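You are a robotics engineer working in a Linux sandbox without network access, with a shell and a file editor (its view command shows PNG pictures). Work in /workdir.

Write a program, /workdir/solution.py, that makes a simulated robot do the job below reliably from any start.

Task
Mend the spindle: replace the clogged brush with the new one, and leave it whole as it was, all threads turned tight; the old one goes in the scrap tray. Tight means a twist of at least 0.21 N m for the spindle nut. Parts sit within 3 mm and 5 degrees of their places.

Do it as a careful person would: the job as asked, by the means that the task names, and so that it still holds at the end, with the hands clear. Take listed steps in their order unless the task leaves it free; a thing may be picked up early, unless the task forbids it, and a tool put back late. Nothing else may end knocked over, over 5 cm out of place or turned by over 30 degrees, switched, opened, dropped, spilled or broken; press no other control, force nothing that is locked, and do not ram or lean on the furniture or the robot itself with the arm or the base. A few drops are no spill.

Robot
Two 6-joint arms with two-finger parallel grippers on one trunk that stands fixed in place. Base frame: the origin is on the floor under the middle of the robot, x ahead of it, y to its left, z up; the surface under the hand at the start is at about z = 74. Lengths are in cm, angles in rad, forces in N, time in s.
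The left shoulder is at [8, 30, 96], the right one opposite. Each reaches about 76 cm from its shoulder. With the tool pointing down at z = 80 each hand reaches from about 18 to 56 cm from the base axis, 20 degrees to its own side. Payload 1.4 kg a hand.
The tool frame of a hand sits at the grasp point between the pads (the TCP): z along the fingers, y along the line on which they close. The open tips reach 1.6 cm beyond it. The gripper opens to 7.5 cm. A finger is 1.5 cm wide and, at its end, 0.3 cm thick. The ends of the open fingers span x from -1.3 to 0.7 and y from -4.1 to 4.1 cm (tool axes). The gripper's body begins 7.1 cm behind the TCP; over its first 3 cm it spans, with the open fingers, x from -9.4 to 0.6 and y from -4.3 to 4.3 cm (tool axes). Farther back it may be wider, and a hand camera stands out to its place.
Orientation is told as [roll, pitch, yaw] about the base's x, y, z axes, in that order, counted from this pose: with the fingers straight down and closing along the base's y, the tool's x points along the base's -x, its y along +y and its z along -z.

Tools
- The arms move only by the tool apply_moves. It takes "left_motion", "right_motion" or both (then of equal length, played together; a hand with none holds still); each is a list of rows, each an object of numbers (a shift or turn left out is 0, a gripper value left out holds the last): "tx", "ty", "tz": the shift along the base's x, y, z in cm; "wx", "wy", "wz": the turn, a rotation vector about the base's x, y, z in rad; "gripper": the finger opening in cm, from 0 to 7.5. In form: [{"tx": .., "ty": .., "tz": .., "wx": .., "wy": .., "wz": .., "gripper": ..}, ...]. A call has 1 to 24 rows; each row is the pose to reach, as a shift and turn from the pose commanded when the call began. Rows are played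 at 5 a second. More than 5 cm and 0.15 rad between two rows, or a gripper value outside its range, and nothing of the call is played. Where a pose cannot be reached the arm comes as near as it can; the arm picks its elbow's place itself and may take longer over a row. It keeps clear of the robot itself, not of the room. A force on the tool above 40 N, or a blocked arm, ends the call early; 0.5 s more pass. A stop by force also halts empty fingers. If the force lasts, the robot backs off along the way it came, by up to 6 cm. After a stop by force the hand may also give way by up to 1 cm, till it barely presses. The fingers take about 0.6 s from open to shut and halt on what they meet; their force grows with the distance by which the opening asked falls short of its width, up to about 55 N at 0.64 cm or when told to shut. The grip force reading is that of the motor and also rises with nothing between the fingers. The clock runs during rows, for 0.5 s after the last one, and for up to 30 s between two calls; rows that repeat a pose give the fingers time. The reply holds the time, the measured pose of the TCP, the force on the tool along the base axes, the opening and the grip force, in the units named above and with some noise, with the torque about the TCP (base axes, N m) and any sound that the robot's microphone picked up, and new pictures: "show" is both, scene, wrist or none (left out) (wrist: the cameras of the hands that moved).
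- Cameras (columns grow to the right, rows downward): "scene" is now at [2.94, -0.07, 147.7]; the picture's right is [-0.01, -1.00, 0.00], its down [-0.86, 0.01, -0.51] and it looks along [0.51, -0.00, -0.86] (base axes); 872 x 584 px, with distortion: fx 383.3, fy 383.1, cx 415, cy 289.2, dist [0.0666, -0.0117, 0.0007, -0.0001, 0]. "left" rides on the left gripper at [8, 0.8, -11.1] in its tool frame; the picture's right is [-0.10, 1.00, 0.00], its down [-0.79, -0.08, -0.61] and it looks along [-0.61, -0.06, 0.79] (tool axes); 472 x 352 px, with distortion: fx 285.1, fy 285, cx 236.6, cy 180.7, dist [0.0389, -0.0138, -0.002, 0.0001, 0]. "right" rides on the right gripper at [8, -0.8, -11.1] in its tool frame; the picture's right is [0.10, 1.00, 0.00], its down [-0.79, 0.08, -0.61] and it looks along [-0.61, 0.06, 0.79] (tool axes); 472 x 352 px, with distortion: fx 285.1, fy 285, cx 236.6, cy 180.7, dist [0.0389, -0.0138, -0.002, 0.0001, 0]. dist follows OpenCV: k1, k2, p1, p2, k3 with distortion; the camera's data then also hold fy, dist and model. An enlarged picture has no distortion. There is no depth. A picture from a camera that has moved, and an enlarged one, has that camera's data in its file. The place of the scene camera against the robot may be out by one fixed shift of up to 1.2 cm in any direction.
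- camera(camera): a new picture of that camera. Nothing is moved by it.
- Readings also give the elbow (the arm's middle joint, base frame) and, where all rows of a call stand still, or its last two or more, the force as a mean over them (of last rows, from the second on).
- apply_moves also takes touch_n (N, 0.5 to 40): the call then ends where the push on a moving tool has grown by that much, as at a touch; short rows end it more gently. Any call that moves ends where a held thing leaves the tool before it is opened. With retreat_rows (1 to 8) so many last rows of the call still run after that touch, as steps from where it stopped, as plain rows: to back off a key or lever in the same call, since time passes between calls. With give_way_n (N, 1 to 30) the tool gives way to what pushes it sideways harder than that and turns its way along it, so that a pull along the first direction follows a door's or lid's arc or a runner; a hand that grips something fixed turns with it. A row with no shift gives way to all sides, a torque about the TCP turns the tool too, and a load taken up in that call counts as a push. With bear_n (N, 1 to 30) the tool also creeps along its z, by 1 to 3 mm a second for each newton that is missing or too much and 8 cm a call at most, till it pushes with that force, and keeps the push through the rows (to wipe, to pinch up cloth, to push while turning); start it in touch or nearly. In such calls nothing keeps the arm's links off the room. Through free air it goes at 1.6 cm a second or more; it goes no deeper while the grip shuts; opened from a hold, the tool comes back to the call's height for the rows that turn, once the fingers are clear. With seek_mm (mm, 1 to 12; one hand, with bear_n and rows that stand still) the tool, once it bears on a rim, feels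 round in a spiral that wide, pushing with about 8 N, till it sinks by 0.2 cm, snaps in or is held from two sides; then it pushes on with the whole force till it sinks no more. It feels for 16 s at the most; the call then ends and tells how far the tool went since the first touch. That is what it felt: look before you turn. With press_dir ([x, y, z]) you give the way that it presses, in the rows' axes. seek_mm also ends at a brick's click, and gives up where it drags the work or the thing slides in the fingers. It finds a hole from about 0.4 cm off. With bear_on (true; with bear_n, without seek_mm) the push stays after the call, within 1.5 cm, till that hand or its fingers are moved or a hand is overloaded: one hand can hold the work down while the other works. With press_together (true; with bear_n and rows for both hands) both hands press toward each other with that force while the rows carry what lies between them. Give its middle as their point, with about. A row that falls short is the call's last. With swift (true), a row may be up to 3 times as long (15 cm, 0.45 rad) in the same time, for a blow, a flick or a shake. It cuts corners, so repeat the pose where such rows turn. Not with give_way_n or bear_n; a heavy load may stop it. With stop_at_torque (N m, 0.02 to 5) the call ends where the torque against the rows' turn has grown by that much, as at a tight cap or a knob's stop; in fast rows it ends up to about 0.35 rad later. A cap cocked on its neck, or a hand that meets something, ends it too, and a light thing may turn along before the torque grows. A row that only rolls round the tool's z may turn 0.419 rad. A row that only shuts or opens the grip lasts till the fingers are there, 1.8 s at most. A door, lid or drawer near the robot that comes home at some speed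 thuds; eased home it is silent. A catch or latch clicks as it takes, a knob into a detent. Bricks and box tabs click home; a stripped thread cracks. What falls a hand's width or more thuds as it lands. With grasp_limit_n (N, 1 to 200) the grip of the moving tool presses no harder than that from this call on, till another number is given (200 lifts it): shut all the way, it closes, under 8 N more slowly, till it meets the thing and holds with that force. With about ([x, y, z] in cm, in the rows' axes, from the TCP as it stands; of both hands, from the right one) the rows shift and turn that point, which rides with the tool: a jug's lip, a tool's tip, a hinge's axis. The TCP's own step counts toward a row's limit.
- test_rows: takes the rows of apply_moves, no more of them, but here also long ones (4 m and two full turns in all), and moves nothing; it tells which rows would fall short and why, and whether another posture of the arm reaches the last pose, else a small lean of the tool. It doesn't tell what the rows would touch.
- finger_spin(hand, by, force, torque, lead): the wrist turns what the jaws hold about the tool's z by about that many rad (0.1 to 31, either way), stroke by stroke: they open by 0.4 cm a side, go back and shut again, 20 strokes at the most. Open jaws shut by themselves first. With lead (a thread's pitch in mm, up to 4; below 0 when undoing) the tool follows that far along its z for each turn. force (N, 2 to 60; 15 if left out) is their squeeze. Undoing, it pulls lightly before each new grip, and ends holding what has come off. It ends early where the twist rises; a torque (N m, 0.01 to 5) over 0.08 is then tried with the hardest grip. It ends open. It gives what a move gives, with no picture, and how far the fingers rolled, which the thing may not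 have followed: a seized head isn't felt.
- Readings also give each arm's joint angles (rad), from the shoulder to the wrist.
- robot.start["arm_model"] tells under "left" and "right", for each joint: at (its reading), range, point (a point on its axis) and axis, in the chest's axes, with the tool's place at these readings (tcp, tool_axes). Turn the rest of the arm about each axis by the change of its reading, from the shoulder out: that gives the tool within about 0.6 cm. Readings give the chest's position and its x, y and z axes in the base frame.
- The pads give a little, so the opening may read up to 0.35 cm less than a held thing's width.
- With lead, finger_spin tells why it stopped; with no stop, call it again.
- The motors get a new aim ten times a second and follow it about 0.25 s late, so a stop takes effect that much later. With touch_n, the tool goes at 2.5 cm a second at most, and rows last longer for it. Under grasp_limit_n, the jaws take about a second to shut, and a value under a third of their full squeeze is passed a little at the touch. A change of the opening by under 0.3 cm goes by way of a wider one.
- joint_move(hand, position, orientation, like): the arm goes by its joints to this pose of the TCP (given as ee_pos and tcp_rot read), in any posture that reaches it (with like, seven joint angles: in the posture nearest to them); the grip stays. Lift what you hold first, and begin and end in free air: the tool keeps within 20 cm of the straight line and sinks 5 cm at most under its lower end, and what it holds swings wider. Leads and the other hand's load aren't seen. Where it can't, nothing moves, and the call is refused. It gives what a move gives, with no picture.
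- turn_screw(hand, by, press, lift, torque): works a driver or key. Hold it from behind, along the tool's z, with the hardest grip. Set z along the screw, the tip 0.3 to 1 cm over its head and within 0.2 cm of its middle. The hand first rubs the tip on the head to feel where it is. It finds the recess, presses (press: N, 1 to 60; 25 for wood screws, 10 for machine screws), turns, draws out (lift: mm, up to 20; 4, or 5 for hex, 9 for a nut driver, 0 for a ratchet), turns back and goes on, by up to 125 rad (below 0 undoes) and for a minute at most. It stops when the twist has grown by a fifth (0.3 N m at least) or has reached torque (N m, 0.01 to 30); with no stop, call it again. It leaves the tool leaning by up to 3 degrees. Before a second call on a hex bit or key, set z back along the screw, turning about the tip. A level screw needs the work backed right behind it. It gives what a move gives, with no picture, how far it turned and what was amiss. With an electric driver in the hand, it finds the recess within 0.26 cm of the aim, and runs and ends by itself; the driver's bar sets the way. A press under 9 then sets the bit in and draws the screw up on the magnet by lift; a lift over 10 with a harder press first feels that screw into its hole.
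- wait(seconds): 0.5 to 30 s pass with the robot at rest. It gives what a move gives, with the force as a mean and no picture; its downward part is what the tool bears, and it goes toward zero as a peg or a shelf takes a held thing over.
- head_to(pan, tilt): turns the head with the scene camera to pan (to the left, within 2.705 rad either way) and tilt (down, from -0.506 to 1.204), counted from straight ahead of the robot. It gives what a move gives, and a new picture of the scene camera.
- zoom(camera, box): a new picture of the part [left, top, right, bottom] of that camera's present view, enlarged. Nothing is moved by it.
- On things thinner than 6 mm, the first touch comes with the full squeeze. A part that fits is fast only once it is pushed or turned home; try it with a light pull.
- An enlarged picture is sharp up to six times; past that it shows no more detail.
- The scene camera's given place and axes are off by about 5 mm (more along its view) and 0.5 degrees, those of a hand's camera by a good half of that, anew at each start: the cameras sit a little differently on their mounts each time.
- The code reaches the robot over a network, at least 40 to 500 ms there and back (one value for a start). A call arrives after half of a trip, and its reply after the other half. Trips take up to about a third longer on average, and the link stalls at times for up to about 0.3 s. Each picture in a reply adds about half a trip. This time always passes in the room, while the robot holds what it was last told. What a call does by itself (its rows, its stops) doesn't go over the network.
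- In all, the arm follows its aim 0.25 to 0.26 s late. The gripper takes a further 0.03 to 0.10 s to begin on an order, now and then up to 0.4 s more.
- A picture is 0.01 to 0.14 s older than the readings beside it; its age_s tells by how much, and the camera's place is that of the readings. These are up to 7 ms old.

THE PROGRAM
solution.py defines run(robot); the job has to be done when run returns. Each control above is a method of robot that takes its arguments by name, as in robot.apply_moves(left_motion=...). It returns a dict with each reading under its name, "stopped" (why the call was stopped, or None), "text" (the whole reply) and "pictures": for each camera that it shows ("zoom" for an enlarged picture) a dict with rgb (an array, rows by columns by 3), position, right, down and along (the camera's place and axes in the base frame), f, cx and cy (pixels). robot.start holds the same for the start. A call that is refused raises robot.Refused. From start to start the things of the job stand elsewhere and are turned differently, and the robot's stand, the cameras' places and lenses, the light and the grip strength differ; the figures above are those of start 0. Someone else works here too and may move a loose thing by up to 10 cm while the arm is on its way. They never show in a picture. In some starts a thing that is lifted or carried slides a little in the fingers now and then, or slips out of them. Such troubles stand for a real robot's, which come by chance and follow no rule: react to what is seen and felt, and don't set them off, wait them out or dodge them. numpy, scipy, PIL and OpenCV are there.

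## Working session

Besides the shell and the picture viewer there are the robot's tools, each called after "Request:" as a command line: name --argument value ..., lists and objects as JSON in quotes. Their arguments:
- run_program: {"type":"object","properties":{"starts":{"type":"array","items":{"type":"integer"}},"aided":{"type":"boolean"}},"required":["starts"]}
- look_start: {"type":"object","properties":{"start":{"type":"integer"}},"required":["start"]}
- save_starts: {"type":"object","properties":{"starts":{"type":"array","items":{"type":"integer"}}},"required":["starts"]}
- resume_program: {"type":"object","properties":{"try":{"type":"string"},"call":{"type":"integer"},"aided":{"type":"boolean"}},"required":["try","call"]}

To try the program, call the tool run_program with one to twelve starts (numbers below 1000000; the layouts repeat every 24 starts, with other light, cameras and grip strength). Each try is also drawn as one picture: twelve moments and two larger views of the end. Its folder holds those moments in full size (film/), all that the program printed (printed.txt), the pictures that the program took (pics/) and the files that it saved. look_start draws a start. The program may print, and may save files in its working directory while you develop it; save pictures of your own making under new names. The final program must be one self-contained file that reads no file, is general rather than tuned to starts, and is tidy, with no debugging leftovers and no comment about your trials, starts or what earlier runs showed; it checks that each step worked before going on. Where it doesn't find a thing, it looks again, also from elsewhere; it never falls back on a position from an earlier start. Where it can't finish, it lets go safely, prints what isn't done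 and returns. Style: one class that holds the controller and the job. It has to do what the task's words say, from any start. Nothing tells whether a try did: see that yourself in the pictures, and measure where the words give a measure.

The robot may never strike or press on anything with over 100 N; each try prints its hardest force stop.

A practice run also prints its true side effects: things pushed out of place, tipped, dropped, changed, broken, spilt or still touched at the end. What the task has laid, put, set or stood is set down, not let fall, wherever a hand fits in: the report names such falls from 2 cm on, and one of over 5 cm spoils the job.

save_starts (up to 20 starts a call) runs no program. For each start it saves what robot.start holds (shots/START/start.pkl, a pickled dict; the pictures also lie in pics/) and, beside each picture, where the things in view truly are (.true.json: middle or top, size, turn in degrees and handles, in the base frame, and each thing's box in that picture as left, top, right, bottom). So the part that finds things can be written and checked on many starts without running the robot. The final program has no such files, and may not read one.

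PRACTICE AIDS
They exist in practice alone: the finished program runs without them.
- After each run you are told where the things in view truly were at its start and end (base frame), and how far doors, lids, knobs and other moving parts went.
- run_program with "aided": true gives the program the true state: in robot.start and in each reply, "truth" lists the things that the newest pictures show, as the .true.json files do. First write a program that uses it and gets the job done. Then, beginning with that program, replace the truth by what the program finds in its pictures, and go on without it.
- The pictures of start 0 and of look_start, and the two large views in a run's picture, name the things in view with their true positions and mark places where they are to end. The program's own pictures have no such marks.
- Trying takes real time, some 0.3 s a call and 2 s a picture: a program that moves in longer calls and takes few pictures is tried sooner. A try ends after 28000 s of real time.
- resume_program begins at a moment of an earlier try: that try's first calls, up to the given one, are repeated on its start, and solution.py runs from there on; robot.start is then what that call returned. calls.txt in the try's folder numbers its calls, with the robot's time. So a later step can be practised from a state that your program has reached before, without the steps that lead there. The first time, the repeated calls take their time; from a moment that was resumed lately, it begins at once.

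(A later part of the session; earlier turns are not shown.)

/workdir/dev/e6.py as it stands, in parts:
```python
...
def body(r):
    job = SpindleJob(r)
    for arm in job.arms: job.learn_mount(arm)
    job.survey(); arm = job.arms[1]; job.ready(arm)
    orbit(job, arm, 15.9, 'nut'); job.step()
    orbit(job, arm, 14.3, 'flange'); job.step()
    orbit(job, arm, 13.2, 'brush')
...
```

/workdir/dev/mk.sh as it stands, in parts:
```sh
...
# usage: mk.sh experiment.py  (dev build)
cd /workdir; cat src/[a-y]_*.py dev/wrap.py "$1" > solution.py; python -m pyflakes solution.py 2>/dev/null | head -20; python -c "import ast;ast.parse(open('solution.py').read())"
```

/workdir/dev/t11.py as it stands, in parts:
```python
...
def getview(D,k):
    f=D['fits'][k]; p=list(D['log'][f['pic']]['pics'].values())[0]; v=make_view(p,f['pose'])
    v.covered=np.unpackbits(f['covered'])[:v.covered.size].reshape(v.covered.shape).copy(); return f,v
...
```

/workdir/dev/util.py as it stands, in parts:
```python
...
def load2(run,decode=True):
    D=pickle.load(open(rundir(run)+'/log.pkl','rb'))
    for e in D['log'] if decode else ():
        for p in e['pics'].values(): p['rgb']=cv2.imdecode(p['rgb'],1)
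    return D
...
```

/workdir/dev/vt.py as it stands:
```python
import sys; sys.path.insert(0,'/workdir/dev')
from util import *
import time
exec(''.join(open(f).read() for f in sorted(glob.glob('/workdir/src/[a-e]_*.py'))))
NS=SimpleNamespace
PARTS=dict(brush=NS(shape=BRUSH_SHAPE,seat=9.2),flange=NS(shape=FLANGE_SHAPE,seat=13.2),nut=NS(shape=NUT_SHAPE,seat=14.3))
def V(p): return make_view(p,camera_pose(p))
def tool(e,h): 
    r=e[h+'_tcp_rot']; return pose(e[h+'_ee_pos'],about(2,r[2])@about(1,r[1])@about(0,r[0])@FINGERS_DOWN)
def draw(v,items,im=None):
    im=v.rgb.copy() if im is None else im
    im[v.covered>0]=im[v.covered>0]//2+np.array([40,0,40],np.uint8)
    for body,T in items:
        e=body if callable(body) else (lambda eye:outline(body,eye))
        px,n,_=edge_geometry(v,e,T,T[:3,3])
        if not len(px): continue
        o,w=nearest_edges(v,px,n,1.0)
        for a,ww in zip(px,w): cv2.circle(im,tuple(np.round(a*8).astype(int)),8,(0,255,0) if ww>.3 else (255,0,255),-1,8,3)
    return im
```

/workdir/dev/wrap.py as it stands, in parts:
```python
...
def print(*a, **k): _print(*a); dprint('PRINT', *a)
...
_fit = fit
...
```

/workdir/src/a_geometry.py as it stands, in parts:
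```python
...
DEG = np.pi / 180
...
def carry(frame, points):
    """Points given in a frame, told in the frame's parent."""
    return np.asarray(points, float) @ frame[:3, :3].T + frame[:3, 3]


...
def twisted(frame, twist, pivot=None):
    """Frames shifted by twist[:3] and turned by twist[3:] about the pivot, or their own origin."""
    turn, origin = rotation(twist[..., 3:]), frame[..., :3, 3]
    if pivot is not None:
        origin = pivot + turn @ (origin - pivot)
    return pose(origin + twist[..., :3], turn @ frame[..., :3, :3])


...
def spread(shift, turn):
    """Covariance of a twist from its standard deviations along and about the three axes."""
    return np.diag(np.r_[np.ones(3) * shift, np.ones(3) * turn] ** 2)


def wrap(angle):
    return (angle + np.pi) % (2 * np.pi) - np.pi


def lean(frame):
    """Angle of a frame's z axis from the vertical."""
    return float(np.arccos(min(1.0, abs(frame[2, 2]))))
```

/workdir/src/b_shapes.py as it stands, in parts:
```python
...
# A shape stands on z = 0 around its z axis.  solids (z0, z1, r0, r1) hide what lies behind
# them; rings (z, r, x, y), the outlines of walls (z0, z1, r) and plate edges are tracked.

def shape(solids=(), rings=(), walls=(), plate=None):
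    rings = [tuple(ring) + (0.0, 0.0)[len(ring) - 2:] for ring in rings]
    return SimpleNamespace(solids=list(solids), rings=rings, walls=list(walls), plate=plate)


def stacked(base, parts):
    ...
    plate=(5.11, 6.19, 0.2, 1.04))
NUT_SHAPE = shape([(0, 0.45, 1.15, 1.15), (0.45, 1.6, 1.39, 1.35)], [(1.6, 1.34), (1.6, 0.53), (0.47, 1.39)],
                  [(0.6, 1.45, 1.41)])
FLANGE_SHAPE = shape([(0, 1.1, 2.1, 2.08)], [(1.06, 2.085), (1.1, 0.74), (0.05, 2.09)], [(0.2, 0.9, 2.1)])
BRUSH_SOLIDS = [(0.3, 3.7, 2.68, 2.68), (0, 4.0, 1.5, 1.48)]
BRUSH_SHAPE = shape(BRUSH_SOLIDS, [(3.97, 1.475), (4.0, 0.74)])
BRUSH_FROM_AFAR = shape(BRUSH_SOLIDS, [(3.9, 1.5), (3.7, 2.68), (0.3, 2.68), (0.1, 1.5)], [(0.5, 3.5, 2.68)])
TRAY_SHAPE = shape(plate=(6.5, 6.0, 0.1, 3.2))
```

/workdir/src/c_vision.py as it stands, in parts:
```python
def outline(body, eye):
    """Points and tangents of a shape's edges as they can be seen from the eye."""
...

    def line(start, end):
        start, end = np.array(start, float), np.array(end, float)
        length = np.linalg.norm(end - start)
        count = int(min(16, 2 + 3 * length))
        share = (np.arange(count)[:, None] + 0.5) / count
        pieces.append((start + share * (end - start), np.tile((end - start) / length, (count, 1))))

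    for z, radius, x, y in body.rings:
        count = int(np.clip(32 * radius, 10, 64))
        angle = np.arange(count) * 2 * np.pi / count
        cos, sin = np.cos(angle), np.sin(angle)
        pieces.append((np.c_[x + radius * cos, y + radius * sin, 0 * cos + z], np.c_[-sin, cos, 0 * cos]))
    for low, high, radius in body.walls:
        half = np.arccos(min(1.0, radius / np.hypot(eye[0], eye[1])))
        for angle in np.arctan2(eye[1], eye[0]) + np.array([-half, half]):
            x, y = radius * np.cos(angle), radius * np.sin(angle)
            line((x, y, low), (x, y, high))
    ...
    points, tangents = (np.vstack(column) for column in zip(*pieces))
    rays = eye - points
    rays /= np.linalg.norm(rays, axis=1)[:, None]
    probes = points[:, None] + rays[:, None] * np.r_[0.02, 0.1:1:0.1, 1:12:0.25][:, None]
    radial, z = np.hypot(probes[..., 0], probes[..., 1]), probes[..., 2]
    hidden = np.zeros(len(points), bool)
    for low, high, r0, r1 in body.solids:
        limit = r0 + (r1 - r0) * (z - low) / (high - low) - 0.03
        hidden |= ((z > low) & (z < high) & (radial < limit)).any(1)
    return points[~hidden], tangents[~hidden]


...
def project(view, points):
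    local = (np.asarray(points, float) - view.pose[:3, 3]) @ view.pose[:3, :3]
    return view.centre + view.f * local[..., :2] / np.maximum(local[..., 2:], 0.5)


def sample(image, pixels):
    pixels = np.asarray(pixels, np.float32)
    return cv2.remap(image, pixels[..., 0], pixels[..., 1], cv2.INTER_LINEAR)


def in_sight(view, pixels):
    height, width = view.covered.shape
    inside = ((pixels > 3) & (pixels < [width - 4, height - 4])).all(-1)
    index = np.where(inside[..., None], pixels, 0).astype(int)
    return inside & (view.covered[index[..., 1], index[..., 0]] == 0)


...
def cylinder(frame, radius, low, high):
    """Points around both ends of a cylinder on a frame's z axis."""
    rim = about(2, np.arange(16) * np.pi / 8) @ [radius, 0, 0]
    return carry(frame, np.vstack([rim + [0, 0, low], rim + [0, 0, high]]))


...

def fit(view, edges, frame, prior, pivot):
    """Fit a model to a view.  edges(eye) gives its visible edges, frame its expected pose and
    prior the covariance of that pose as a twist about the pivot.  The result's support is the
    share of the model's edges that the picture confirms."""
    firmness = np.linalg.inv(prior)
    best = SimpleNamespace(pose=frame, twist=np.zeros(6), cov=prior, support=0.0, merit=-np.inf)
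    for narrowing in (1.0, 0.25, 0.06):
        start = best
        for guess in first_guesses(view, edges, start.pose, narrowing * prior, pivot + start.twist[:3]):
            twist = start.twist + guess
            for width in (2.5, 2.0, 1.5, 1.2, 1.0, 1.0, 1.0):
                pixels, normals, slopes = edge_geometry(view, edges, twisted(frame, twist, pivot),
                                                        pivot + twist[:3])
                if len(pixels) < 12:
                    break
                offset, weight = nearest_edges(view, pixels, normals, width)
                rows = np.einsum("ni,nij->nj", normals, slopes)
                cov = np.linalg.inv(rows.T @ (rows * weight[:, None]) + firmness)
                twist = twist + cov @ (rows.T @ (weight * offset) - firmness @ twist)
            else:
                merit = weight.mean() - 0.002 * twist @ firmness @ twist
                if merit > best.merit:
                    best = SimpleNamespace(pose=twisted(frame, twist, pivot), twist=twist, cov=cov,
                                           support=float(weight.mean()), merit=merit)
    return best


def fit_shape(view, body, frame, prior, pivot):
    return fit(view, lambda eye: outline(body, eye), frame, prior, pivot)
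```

View /workdir/view/a.png

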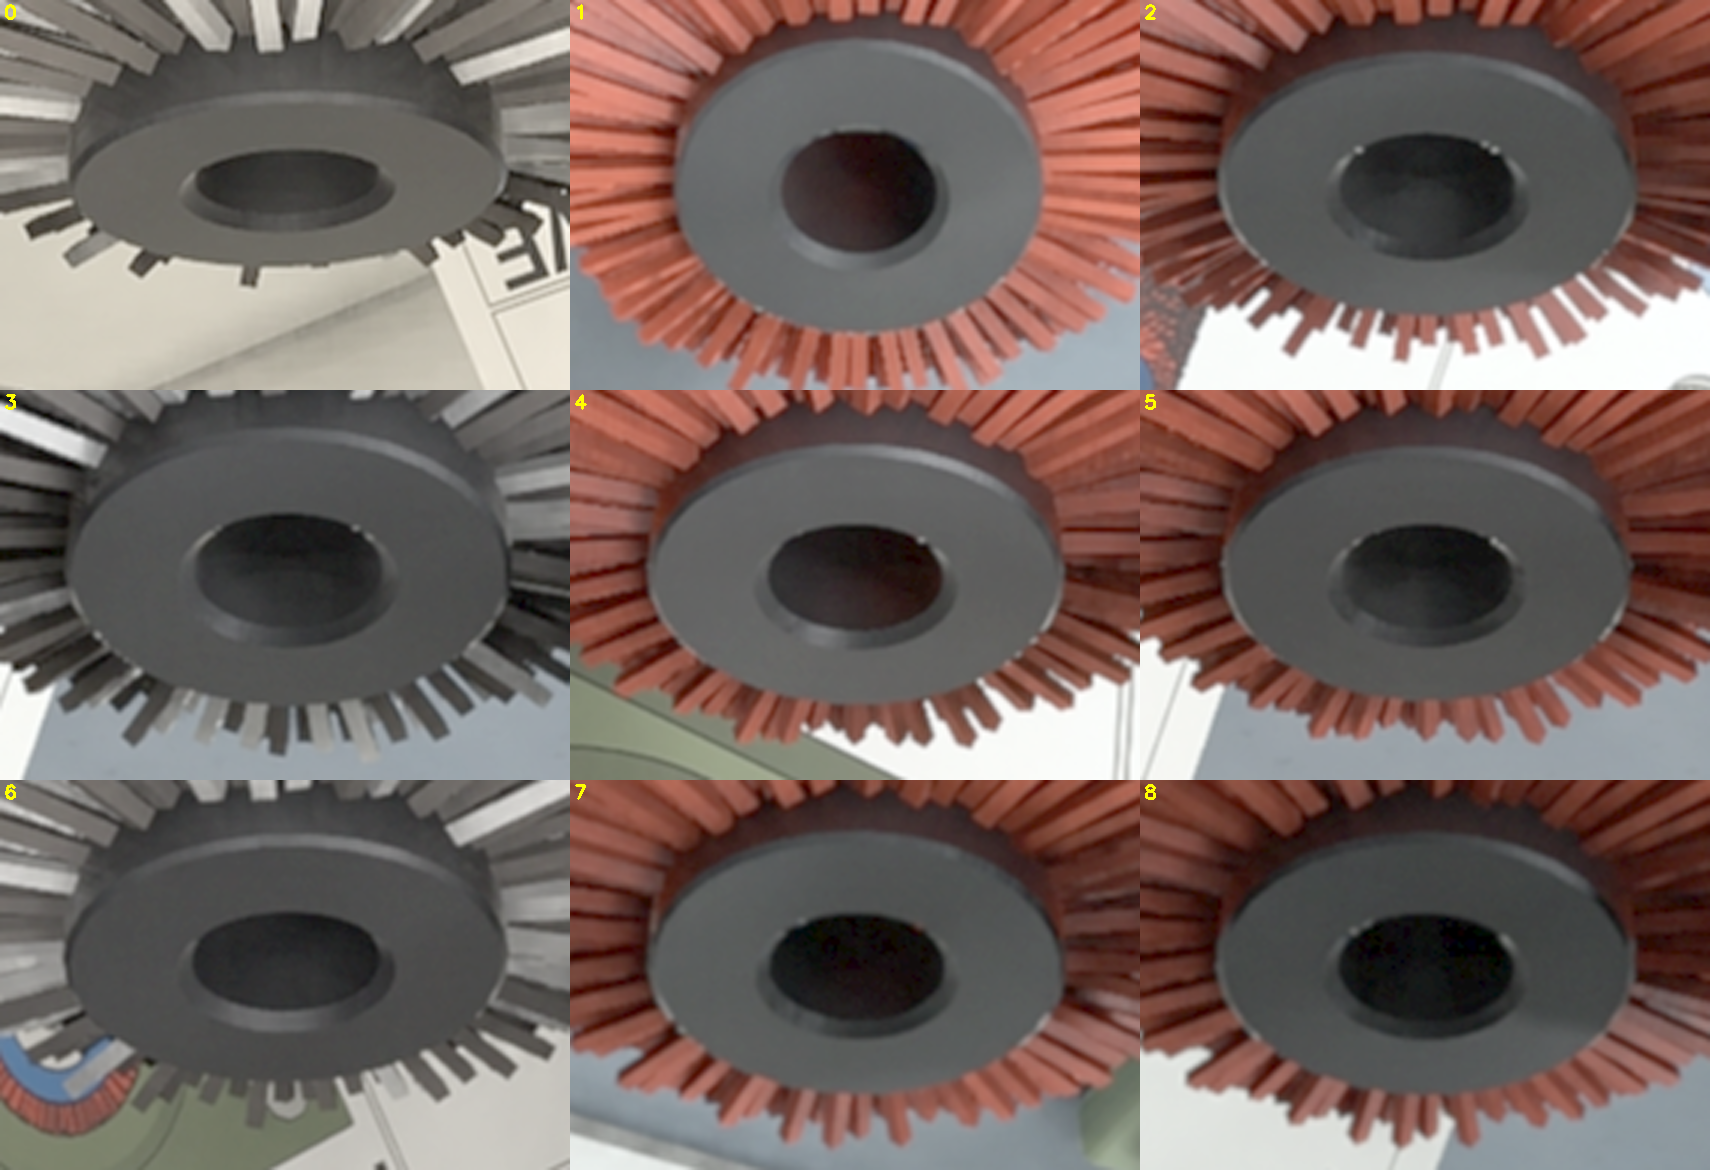

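```bash
cd /workdir && python - <<'E'
s=open('src/b_shapes.py').read()
s=s.replace('''# them; rings (z, r, x, y), the outlines of walls (z0, z1, r) and plate edges are tracked.

def shape(solids=(), rings=(), walls=(), plate=None):
    rings = [tuple(ring) + (0.0, 0.0)[len(ring) - 2:] for ring in rings]
    return SimpleNamespace(solids=list(solids), rings=rings, walls=list(walls), plate=plate)
''','''# them; rings (z, r, x, y), the outlines of walls (z0, z1, r) and plate edges are tracked.
# A face (z, r0, r1) is a flat ring on top that has to look plain.

def shape(solids=(), rings=(), walls=(), plate=None, face=None):
    rings = [tuple(ring) + (0.0, 0.0)[len(ring) - 2:] for ring in rings]
    return SimpleNamespace(solids=list(solids), rings=rings, walls=list(walls), plate=plate, face=face)
''')
a=s.index('NUT_SHAPE = '); b=s.index('TRAY_SHAPE')
s=s[:a]+'''NUT_SHAPE = shape([(0, 0.45, 1.15, 1.15), (0.45, 1.6, 1.39, 1.35)], [(1.6, 1.34), (1.6, 0.53), (0.47, 1.39)],
                  [(0.6, 1.45, 1.41)], face=(1.6, 0.75, 1.1))
FLANGE_SHAPE = shape([(0, 1.1, 2.1, 2.08)], [(1.06, 2.09), (1.1, 0.735), (1.0, 0.635), (0.05, 2.09)],
                     [(0.2, 0.9, 2.1)], face=(1.1, 1.0, 1.8))
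BRUSH_SOLIDS = [(0.3, 3.7, 2.68, 2.68), (0, 4.0, 1.5, 1.48)]
BRUSH_SHAPE = shape(BRUSH_SOLIDS, [(3.955, 1.495), (4.0, 0.735), (3.9, 0.635)], face=(4.0, 0.95, 1.22))
BRUSH_FROM_AFAR = shape(BRUSH_SOLIDS, [(3.9, 1.5), (3.7, 2.68), (0.3, 2.68), (0.1, 1.5)], [(0.5, 3.5, 2.68)])
'''+s[b:]
s=s.replace('''    for z, radius, x, y in body.rings:
        count = int(np.clip(32 * radius, 10, 64))''','''    for z, radius, x, y in body.rings:
        count = int(np.clip(32 * radius, 10, 64))''')
s=s.replace('''        hidden |= ((z > low) & (z < high) & (radial < limit)).any(1)
''','''        hidden |= ((z > low) & (z < high) & (radial < limit) & (radial > body.bore)).any(1)
''')
s=s.replace("plate=None, face=None):","plate=None, face=None, bore=0.0):").replace("plate=plate, face=face)","plate=plate, face=face, bore=bore)")
s=s.replace("face=(1.1, 1.0, 1.8))","face=(1.1, 1.0, 1.8), bore=0.76)").replace("face=(4.0, 0.95, 1.22))","face=(4.0, 0.95, 1.22), bore=0.76)")
s=s.replace("# A face (z, r0, r1) is a flat ring on top that has to look plain.","# A face (z, r0, r1) is a flat ring on top that has to look plain.  A bore hides nothing.")
open('src/b_shapes.py','w').write(s)
s=open('src/c_vision.py').read()
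s=s.replace('''def fit(view, edges, frame, prior, pivot):''','''def plainness(view, face, frame):
    """Share of a flat ring on top of a shape in which the picture shows no edge."""
    if face is None:
        return 1.0
    z, inner, outer = face
    pixels = project(view, np.vstack([cylinder(frame, radius, z, z) for radius in (inner, outer)]))
    pixels = pixels[in_sight(view, pixels)]
    around = sample(view.tone, pixels[:, None] + [(1.5, 0), (0, 1.5), (-1.5, 0), (0, -1.5)]) if len(pixels) else None
    return 0.0 if around is None else float((np.linalg.norm(np.ptp(around, axis=1), axis=1) < 1.6 * view.faint).mean())


def fit(view, edges, frame, prior, pivot, face=None):''')
s=s.replace('''                merit = weight.mean() - 0.002 * twist @ firmness @ twist
                if merit > best.merit:
                    best = SimpleNamespace(pose=twisted(frame, twist, pivot), twist=twist, cov=cov,
                                           support=float(weight.mean()), merit=merit)
''','''                found = twisted(frame, twist, pivot)
                support = weight.mean() * min(1.0, plainness(view, face, found) / 0.7)
                merit = support - 0.002 * twist @ firmness @ twist
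                if merit > best.merit:
                    best = SimpleNamespace(pose=found, twist=twist, cov=cov, support=support, merit=merit)
''')
s=s.replace("frame, prior, pivot)\n","frame, prior, pivot, body.face)\n") if False else s
s=s.replace("    return fit(view, lambda eye: outline(body, eye), frame, prior, pivot)","    return fit(view, lambda eye: outline(body, eye), frame, prior, pivot, body.face)")
open('src/c_vision.py','w').write(s)
s=open('dev/wrap.py').read()
s=s.replace("def fit(view, edges, frame, prior, pivot):\n    r = _fit(view, edges, frame, prior, pivot)","def fit(view, edges, frame, prior, pivot, *a):\n    r = _fit(view, edges, frame, prior, pivot, *a)")
open('dev/wrap.py','w').write(s)
E
cat > dev/t13.py <<'E'
from t11 import *
# refit all part fits of a run with the present shapes; compare to truth where the spindle was seen next
ims=[];lab=[]
for run in sys.argv[1:]:
    D=load2(run); S=[f for f in D['fits'] if f['who']=='survey'][0]['res']['pose']
    t0=[x for x in D['start']['truth'] if x['name']=='spindle nut'][0]['centre']; off=S[:3,3]-np.r_[t0[:2],74]
    for k,f in enumerate(D['fits']):
        if f['who'] not in ('inspect_grip','find_loose','height_over_seat'): continue
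        r0=max(s[2] for s in f['body']['solids']); body,h,name=(BRUSH_SHAPE,2,'brush') if r0>2.5 else (FLANGE_SHAPE,.55,'flange') if r0>2 else (NUT_SHAPE,.8,'spindle nut')
        f,v=getview(D,k); pr=f['prior']
        if f['who']=='inspect_grip': ax=block_diag(f['tool'][:3,:3],f['tool'][:3,:3]); pr=ax@spread([.4,.06,.4],[1*DEG,5*DEG,1*DEG])@ax.T
        r=fit_shape(v,body,f['frame'],pr,f['pivot']); c=carry(r.pose,[0,0,h])-off
        tr=[(c-x['centre'],x['tilt']) for x in D['log'][f['pic']]['truth'] if name in x['name'] and np.linalg.norm(np.array(x['centre'])-c)<3]
        print(run,k,f['who'][:8],name,'sup %.2f plain %.2f faint %.1f'%(r.support,plainness(v,body.face,r.pose),v.faint),'at',(c-S[:3,3]+off).round(0),'lean',round(lean(r.pose)/DEG,1),[(a.round(2),b) for a,b in tr])
E
python dev/t13.py 12:0 12:3 12:13 | cut -c1-160
```

```text
12:0 7 height_o spindle nut sup 0.85 plain 0.97 faint 5.0 at [-0.  0. 15.] lean 0.4 [(array([-0.07,  0.03,  0.13]), 0)]
12:0 8 inspect_ spindle nut sup 0.70 plain 0.94 faint 5.0 at [-0. -0. 17.] lean 0.6 [(array([ 0.06, -0.12,  0.03]), 0)]
12:0 9 inspect_ spindle nut sup 0.71 plain 0.94 faint 5.0 at [-13.   0.   5.] lean 1.7 [(array([-0.11, -0.11,  0.14]), 2)]
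12:0 11 height_o flange sup 0.76 plain 0.84 faint 5.0 at [ 0. -0. 14.] lean 1.4 [(array([ 0.12, -0.18,  0.03]), 0)]
12:0 12 inspect_ flange sup 0.79 plain 0.94 faint 5.0 at [ 0.  0. 17.] lean 0.0 [(array([ 0.07,  0.01, -0.02]), 0)]
12:0 13 inspect_ flange sup 0.85 plain 0.91 faint 5.0 at [-11. -12.   4.] lean 0.3 [(array([-0.13, -0.21,  0.03]), 0)]
12:0 18 height_o brush sup 0.75 plain 0.69 faint 5.0 at [ 0.  0. 11.] lean 0.1 [(array([0.18, 0.08, 0.02]), 0)]
12:0 19 inspect_ brush sup 0.82 plain 1.00 faint 5.0 at [-0.  0. 18.] lean 1.1 [(array([-0.09, -0.09,  0.04]), 1)]
12:0 20 inspect_ brush sup 0.81 plain 1.00 faint 5.0 at [-1. 22.  8.] lean 0.3 [(array([ 0.01,  0.23, -0.15]), 1)]
12:0 23 find_loo brush sup 0.78 plain 1.00 faint 5.0 at [  0. -17.   2.] lean 0.3 [(array([-0.02, -0.12,  0.05]), 0)]
12:0 24 inspect_ brush sup 0.80 plain 1.00 faint 5.0 at [ -0. -17.   7.] lean 1.1 [(array([-0.09, -0.17,  0.09]), 1)]
12:0 25 inspect_ brush sup 0.85 plain 1.00 faint 5.0 at [ 1.  0. 18.] lean 1.2 [(array([-0.09,  0.06,  0.1 ]), 1)]
12:0 27 inspect_ brush sup 0.83 plain 1.00 faint 5.0 at [ 1.  0. 18.] lean 1.5 [(array([-0.18,  0.05, -0.06]), 1)]
12:0 28 inspect_ brush sup 0.83 plain 1.00 faint 5.0 at [ 1.  0. 18.] lean 2.2 [(array([-0.1 ,  0.08, -0.08]), 2)]
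12:0 30 inspect_ brush sup 0.56 plain 0.47 faint 5.0 at [ 1.  1. 17.] lean 25.7 [(array([-0.02,  0.13, -0.19]), 24)]
12:0 31 inspect_ brush sup 0.03 plain 0.03 faint 5.0 at [ 1. -0. 18.] lean 19.5 [(array([-0.94, -1.35,  0.  ]), 24)]
12:0 33 inspect_ brush sup 0.10 plain 0.16 faint 5.0 at [-0. -1. 17.] lean 8.6 [(array([-0.9 , -1.25,  0.26]), 34)]
12:3 7 height_o spindle nut sup 0.86 plain 1.00 faint 5.0 at [-0.  0. 15.] lean 0.4 [(array([-0.02,  0.09,  0.02]), 0)]
12:3 8 inspect_ spindle nut sup 0.68 plain 0.94 faint 5.0 at [ 0. -0. 18.] lean 0.6 [(array([ 0.03, -0.06,  0.12]), 0)]
12:3 9 inspect_ spindle nut sup 0.77 plain 0.84 faint 5.0 at [-12.   1.   5.] lean 2.1 [(array([-0.28,  0.06,  0.25]), 2)]
12:3 11 height_o flange sup 0.82 plain 0.81 faint 5.0 at [ 0. -0. 14.] lean 0.6 [(array([ 0.11, -0.15,  0.04]), 0)]
12:3 12 inspect_ flange sup 0.80 plain 0.97 faint 5.0 at [-0. -0. 17.] lean 0.6 [(array([ 0.13, -0.08,  0.02]), 1)]
12:3 13 inspect_ flange sup 0.83 plain 0.97 faint 5.0 at [ -2. -15.   4.] lean 0.4 [(array([-0.43, -0.24, -0.07]), 1)]
12:3 15 height_o brush sup 0.64 plain 0.66 faint 5.0 at [-0.  0. 11.] lean 0.3 [(array([-0.02,  0.1 , -0.04]), 0)]
12:3 16 inspect_ brush sup 0.69 plain 1.00 faint 5.0 at [ 0.  0. 19.] lean 1.5 [(array([ 0.27,  0.23, -0.2 ]), 0)]
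12:3 17 inspect_ brush sup 0.73 plain 1.00 faint 5.0 at [-5. 23.  8.] lean 0.5 [(array([-0.05,  0.26,  0.29]), 1)]
12:3 20 find_loo brush sup 0.77 plain 1.00 faint 5.0 at [  8. -11.   2.] lean 0.4 [(array([-0.2 , -0.23, -0.19]), 0)]
12:3 21 inspect_ brush sup 0.84 plain 1.00 faint 5.0 at [  7. -11.   6.] lean 1.5 [(array([-0.25, -0.33, -0.04]), 1)]
12:3 22 inspect_ brush sup 0.83 plain 1.00 faint 5.0 at [ 1.  0. 19.] lean 0.5 [(array([ 0.03, -0.02,  0.14]), 0)]
12:3 24 inspect_ brush sup 0.86 plain 1.00 faint 5.0 at [ 1.  1. 18.] lean 1.4 [(array([-0.11,  0.02, -0.13]), 1)]
12:3 25 inspect_ brush sup 0.84 plain 1.00 faint 5.0 at [ 1.  1. 18.] lean 1.3 [(array([-0.12, -0.02, -0.15]), 1)]
12:3 27 inspect_ brush sup 0.86 plain 1.00 faint 5.0 at [ 1.  1. 18.] lean 2.1 [(array([-0.1 , -0.05, -0.2 ]), 2)]
12:3 28 inspect_ brush sup 0.83 plain 1.00 faint 5.0 at [ 1.  1. 18.] lean 2.5 [(array([-0.12,  0.05, -0.18]), 2)]
12:3 30 inspect_ brush sup 0.80 plain 1.00 faint 5.0 at [ 1.  1. 18.] lean 7.7 [(array([-0.18,  0.05, -0.18]), 7)]
12:3 31 inspect_ brush sup 0.77 plain 1.00 faint 5.0 at [ 1.  1. 18.] lean 8.2 [(array([-0.21,  0.07, -0.14]), 7)]
12:3 33 inspect_ brush sup 0.73 plain 1.00 faint 5.0 at [-0. -0. 16.] lean 3.4 [(array([-0.06, -0.12,  0.17]), 1)]
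12:3 35 height_o brush sup 0.73 plain 0.69 faint 5.0 at [ 0. -0. 11.] lean 0.5 [(array([ 0.24, -0.07,  0.23]), 0)]
12:3 36 find_loo flange sup 0.78 plain 1.00 faint 5.0 at [ -2. -15.   0.] lean 0.2 [(array([-0.55, -0.29, -0.1 ]), 0)]
12:3 37 inspect_ flange sup 0.82 plain 0.97 faint 5.0 at [ -2. -15.   3.] lean 0.8 [(array([-0.42, -0.19, -0.07]), 1)]
12:3 38 inspect_ flange sup 0.82 plain 0.97 faint 5.0 at [ 0. -0. 18.] lean 0.2 [(array([ 0.07,  0.08, -0.03]), 0)]
12:3 40 inspect_ flange sup 0.81 plain 0.97 faint 5.0 at [-0.  0. 16.] lean 0.9 [(array([ 0.05,  0.06, -0.04]), 1)]
12:3 42 height_o flange sup 0.81 plain 0.81 faint 5.0 at [ 0.  0. 14.] lean 0.2 [(array([0.03, 0.05, 0.09]), 0)]
12:3 43 find_loo spindle nut sup 0.82 plain 1.00 faint 5.0 at [-12.   1.   1.] lean 0.3 [(array([-0.24,  0.3 ,  0.11]), 0)]
12:3 44 inspect_ spindle nut sup 0.75 plain 0.87 faint 5.0 at [-12.   1.   4.] lean 0.5 [(array([-0.2 ,  0.2 ,  0.17]), 1)]
12:3 45 inspect_ spindle nut sup 0.66 plain 0.91 faint 5.0 at [ 0.  0. 18.] lean 0.8 [(array([ 0.17, -0.15,  0.04]), 1)]
12:3 47 inspect_ spindle nut sup 0.71 plain 0.91 faint 5.0 at [ 0.  0. 17.] lean 0.5 [(array([ 0.05, -0.07,  0.02]), 1)]
12:3 48 inspect_ spindle nut sup 0.72 plain 0.91 faint 5.0 at [ 0.  0. 17.] lean 0.5 [(array([ 0.07, -0.11,  0.07]), 1)]
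12:3 50 inspect_ spindle nut sup 0.71 plain 0.91 faint 5.0 at [ 0.  0. 17.] lean 1.4 [(array([-0.02,  0.  ,  0.06]), 2)]
12:3 51 inspect_ spindle nut sup 0.72 plain 0.91 faint 5.0 at [ 0.  0. 17.] lean 0.9 [(array([ 0.03, -0.02,  0.07]), 1)]
12:3 53 inspect_ spindle nut sup 0.71 plain 0.91 faint 5.0 at [ 0.  0. 17.] lean 1.4 [(array([ 0.05, -0.11,  0.03]), 2)]
12:3 54 inspect_ spindle nut sup 0.71 plain 0.91 faint 5.0 at [-0.  0. 17.] lean 1.0 [(array([ 0.05, -0.12,  0.07]), 1)]
12:3 56 inspect_ spindle nut sup 0.70 plain 0.91 faint 5.0 at [ 0.  0. 17.] lean 1.6 [(array([ 0.09, -0.15,  0.  ]), 2)]
12:3 57 inspect_ spindle nut sup 0.72 plain 0.91 faint 5.0 at [ 0.  0. 17.] lean 1.1 [(array([ 0.11, -0.14,  0.05]), 1)]
12:3 59 inspect_ spindle nut sup 0.68 plain 0.91 faint 5.0 at [ 0.  0. 17.] lean 1.2 [(array([-0.  , -0.11,  0.01]), 1)]
12:3 60 inspect_ spindle nut sup 0.69 plain 0.91 faint 5.0 at [ 0.  0. 17.] lean 1.3 [(array([-0.02, -0.08,  0.07]), 1)]
12:13 7 height_o spindle nut sup 0.80 plain 1.00 faint 5.0 at [ 0.  0. 15.] lean 0.2 [(array([0.11, 0.07, 0.11]), 0)]
12:13 8 inspect_ spindle nut sup 0.71 plain 0.97 faint 5.0 at [-0.  0. 18.] lean 0.8 [(array([-0.08,  0.07,  0.13]), 1)]
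12:13 9 inspect_ spindle nut sup 0.69 plain 0.97 faint 5.0 at [-11.   0.   5.] lean 0.6 [(array([-0.25,  0.18,  0.27]), 1)]
12:13 11 height_o flange sup 0.77 plain 0.84 faint 5.0 at [ 0.  0. 14.] lean 0.3 [(array([ 0.01,  0.03, -0.01]), 0)]
12:13 12 inspect_ flange sup 0.82 plain 0.91 faint 5.0 at [ 0.  0. 18.] lean 0.4 [(array([ 0.01, -0.08,  0.01]), 0)]
12:13 13 inspect_ flange sup 0.82 plain 0.94 faint 5.0 at [-11.  -8.   4.] lean 0.9 [(array([-0.35,  0.06,  0.18]), 1)]
12:13 15 height_o brush sup 0.67 plain 0.81 faint 5.0 at [ 0. -0. 11.] lean 0.5 [(array([ 0.01, -0.02, -0.09]), 0)]
12:13 16 inspect_ brush sup 0.79 plain 1.00 faint 5.0 at [-0. -0. 19.] lean 0.3 [(array([-0.03, -0.14, -0.05]), 0)]
12:13 17 inspect_ brush sup 0.76 plain 1.00 faint 5.0 at [-5. 20.  7.] lean 0.5 [(array([0.15, 0.14, 0.01]), 0)]
12:13 23 find_loo brush sup 0.78 plain 1.00 faint 5.0 at [ -6. -14.   2.] lean 0.3 [(array([-0.12,  0.03, -0.12]), 0)]
12:13 24 inspect_ brush sup 0.75 plain 1.00 faint 5.0 at [ -6. -15.   7.] lean 1.2 [(array([-0.14,  0.15, -0.11]), 1)]
12:13 25 inspect_ brush sup 0.76 plain 0.97 faint 5.0 at [ 1.  0. 19.] lean 0.7 [(array([-0.05,  0.06,  0.11]), 0)]
12:13 27 inspect_ brush sup 0.76 plain 0.97 faint 5.0 at [ 0.  0. 18.] lean 1.1 [(array([-0.09,  0.01, -0.04]), 1)]
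12:13 28 inspect_ brush sup 0.77 plain 0.97 faint 5.0 at [ 0.  0. 18.] lean 1.4 [(array([-0.08, -0.07, -0.04]), 1)]
12:13 30 inspect_ brush sup 0.75 plain 0.97 faint 5.0 at [-0.  0. 16.] lean 3.7 [(array([-0.08,  0.03,  0.07]), 4)]
12:13 32 height_o brush sup 0.77 plain 0.69 faint 5.0 at [-0. -0. 11.] lean 0.3 [(array([-0.  , -0.01, -0.02]), 0)]
```

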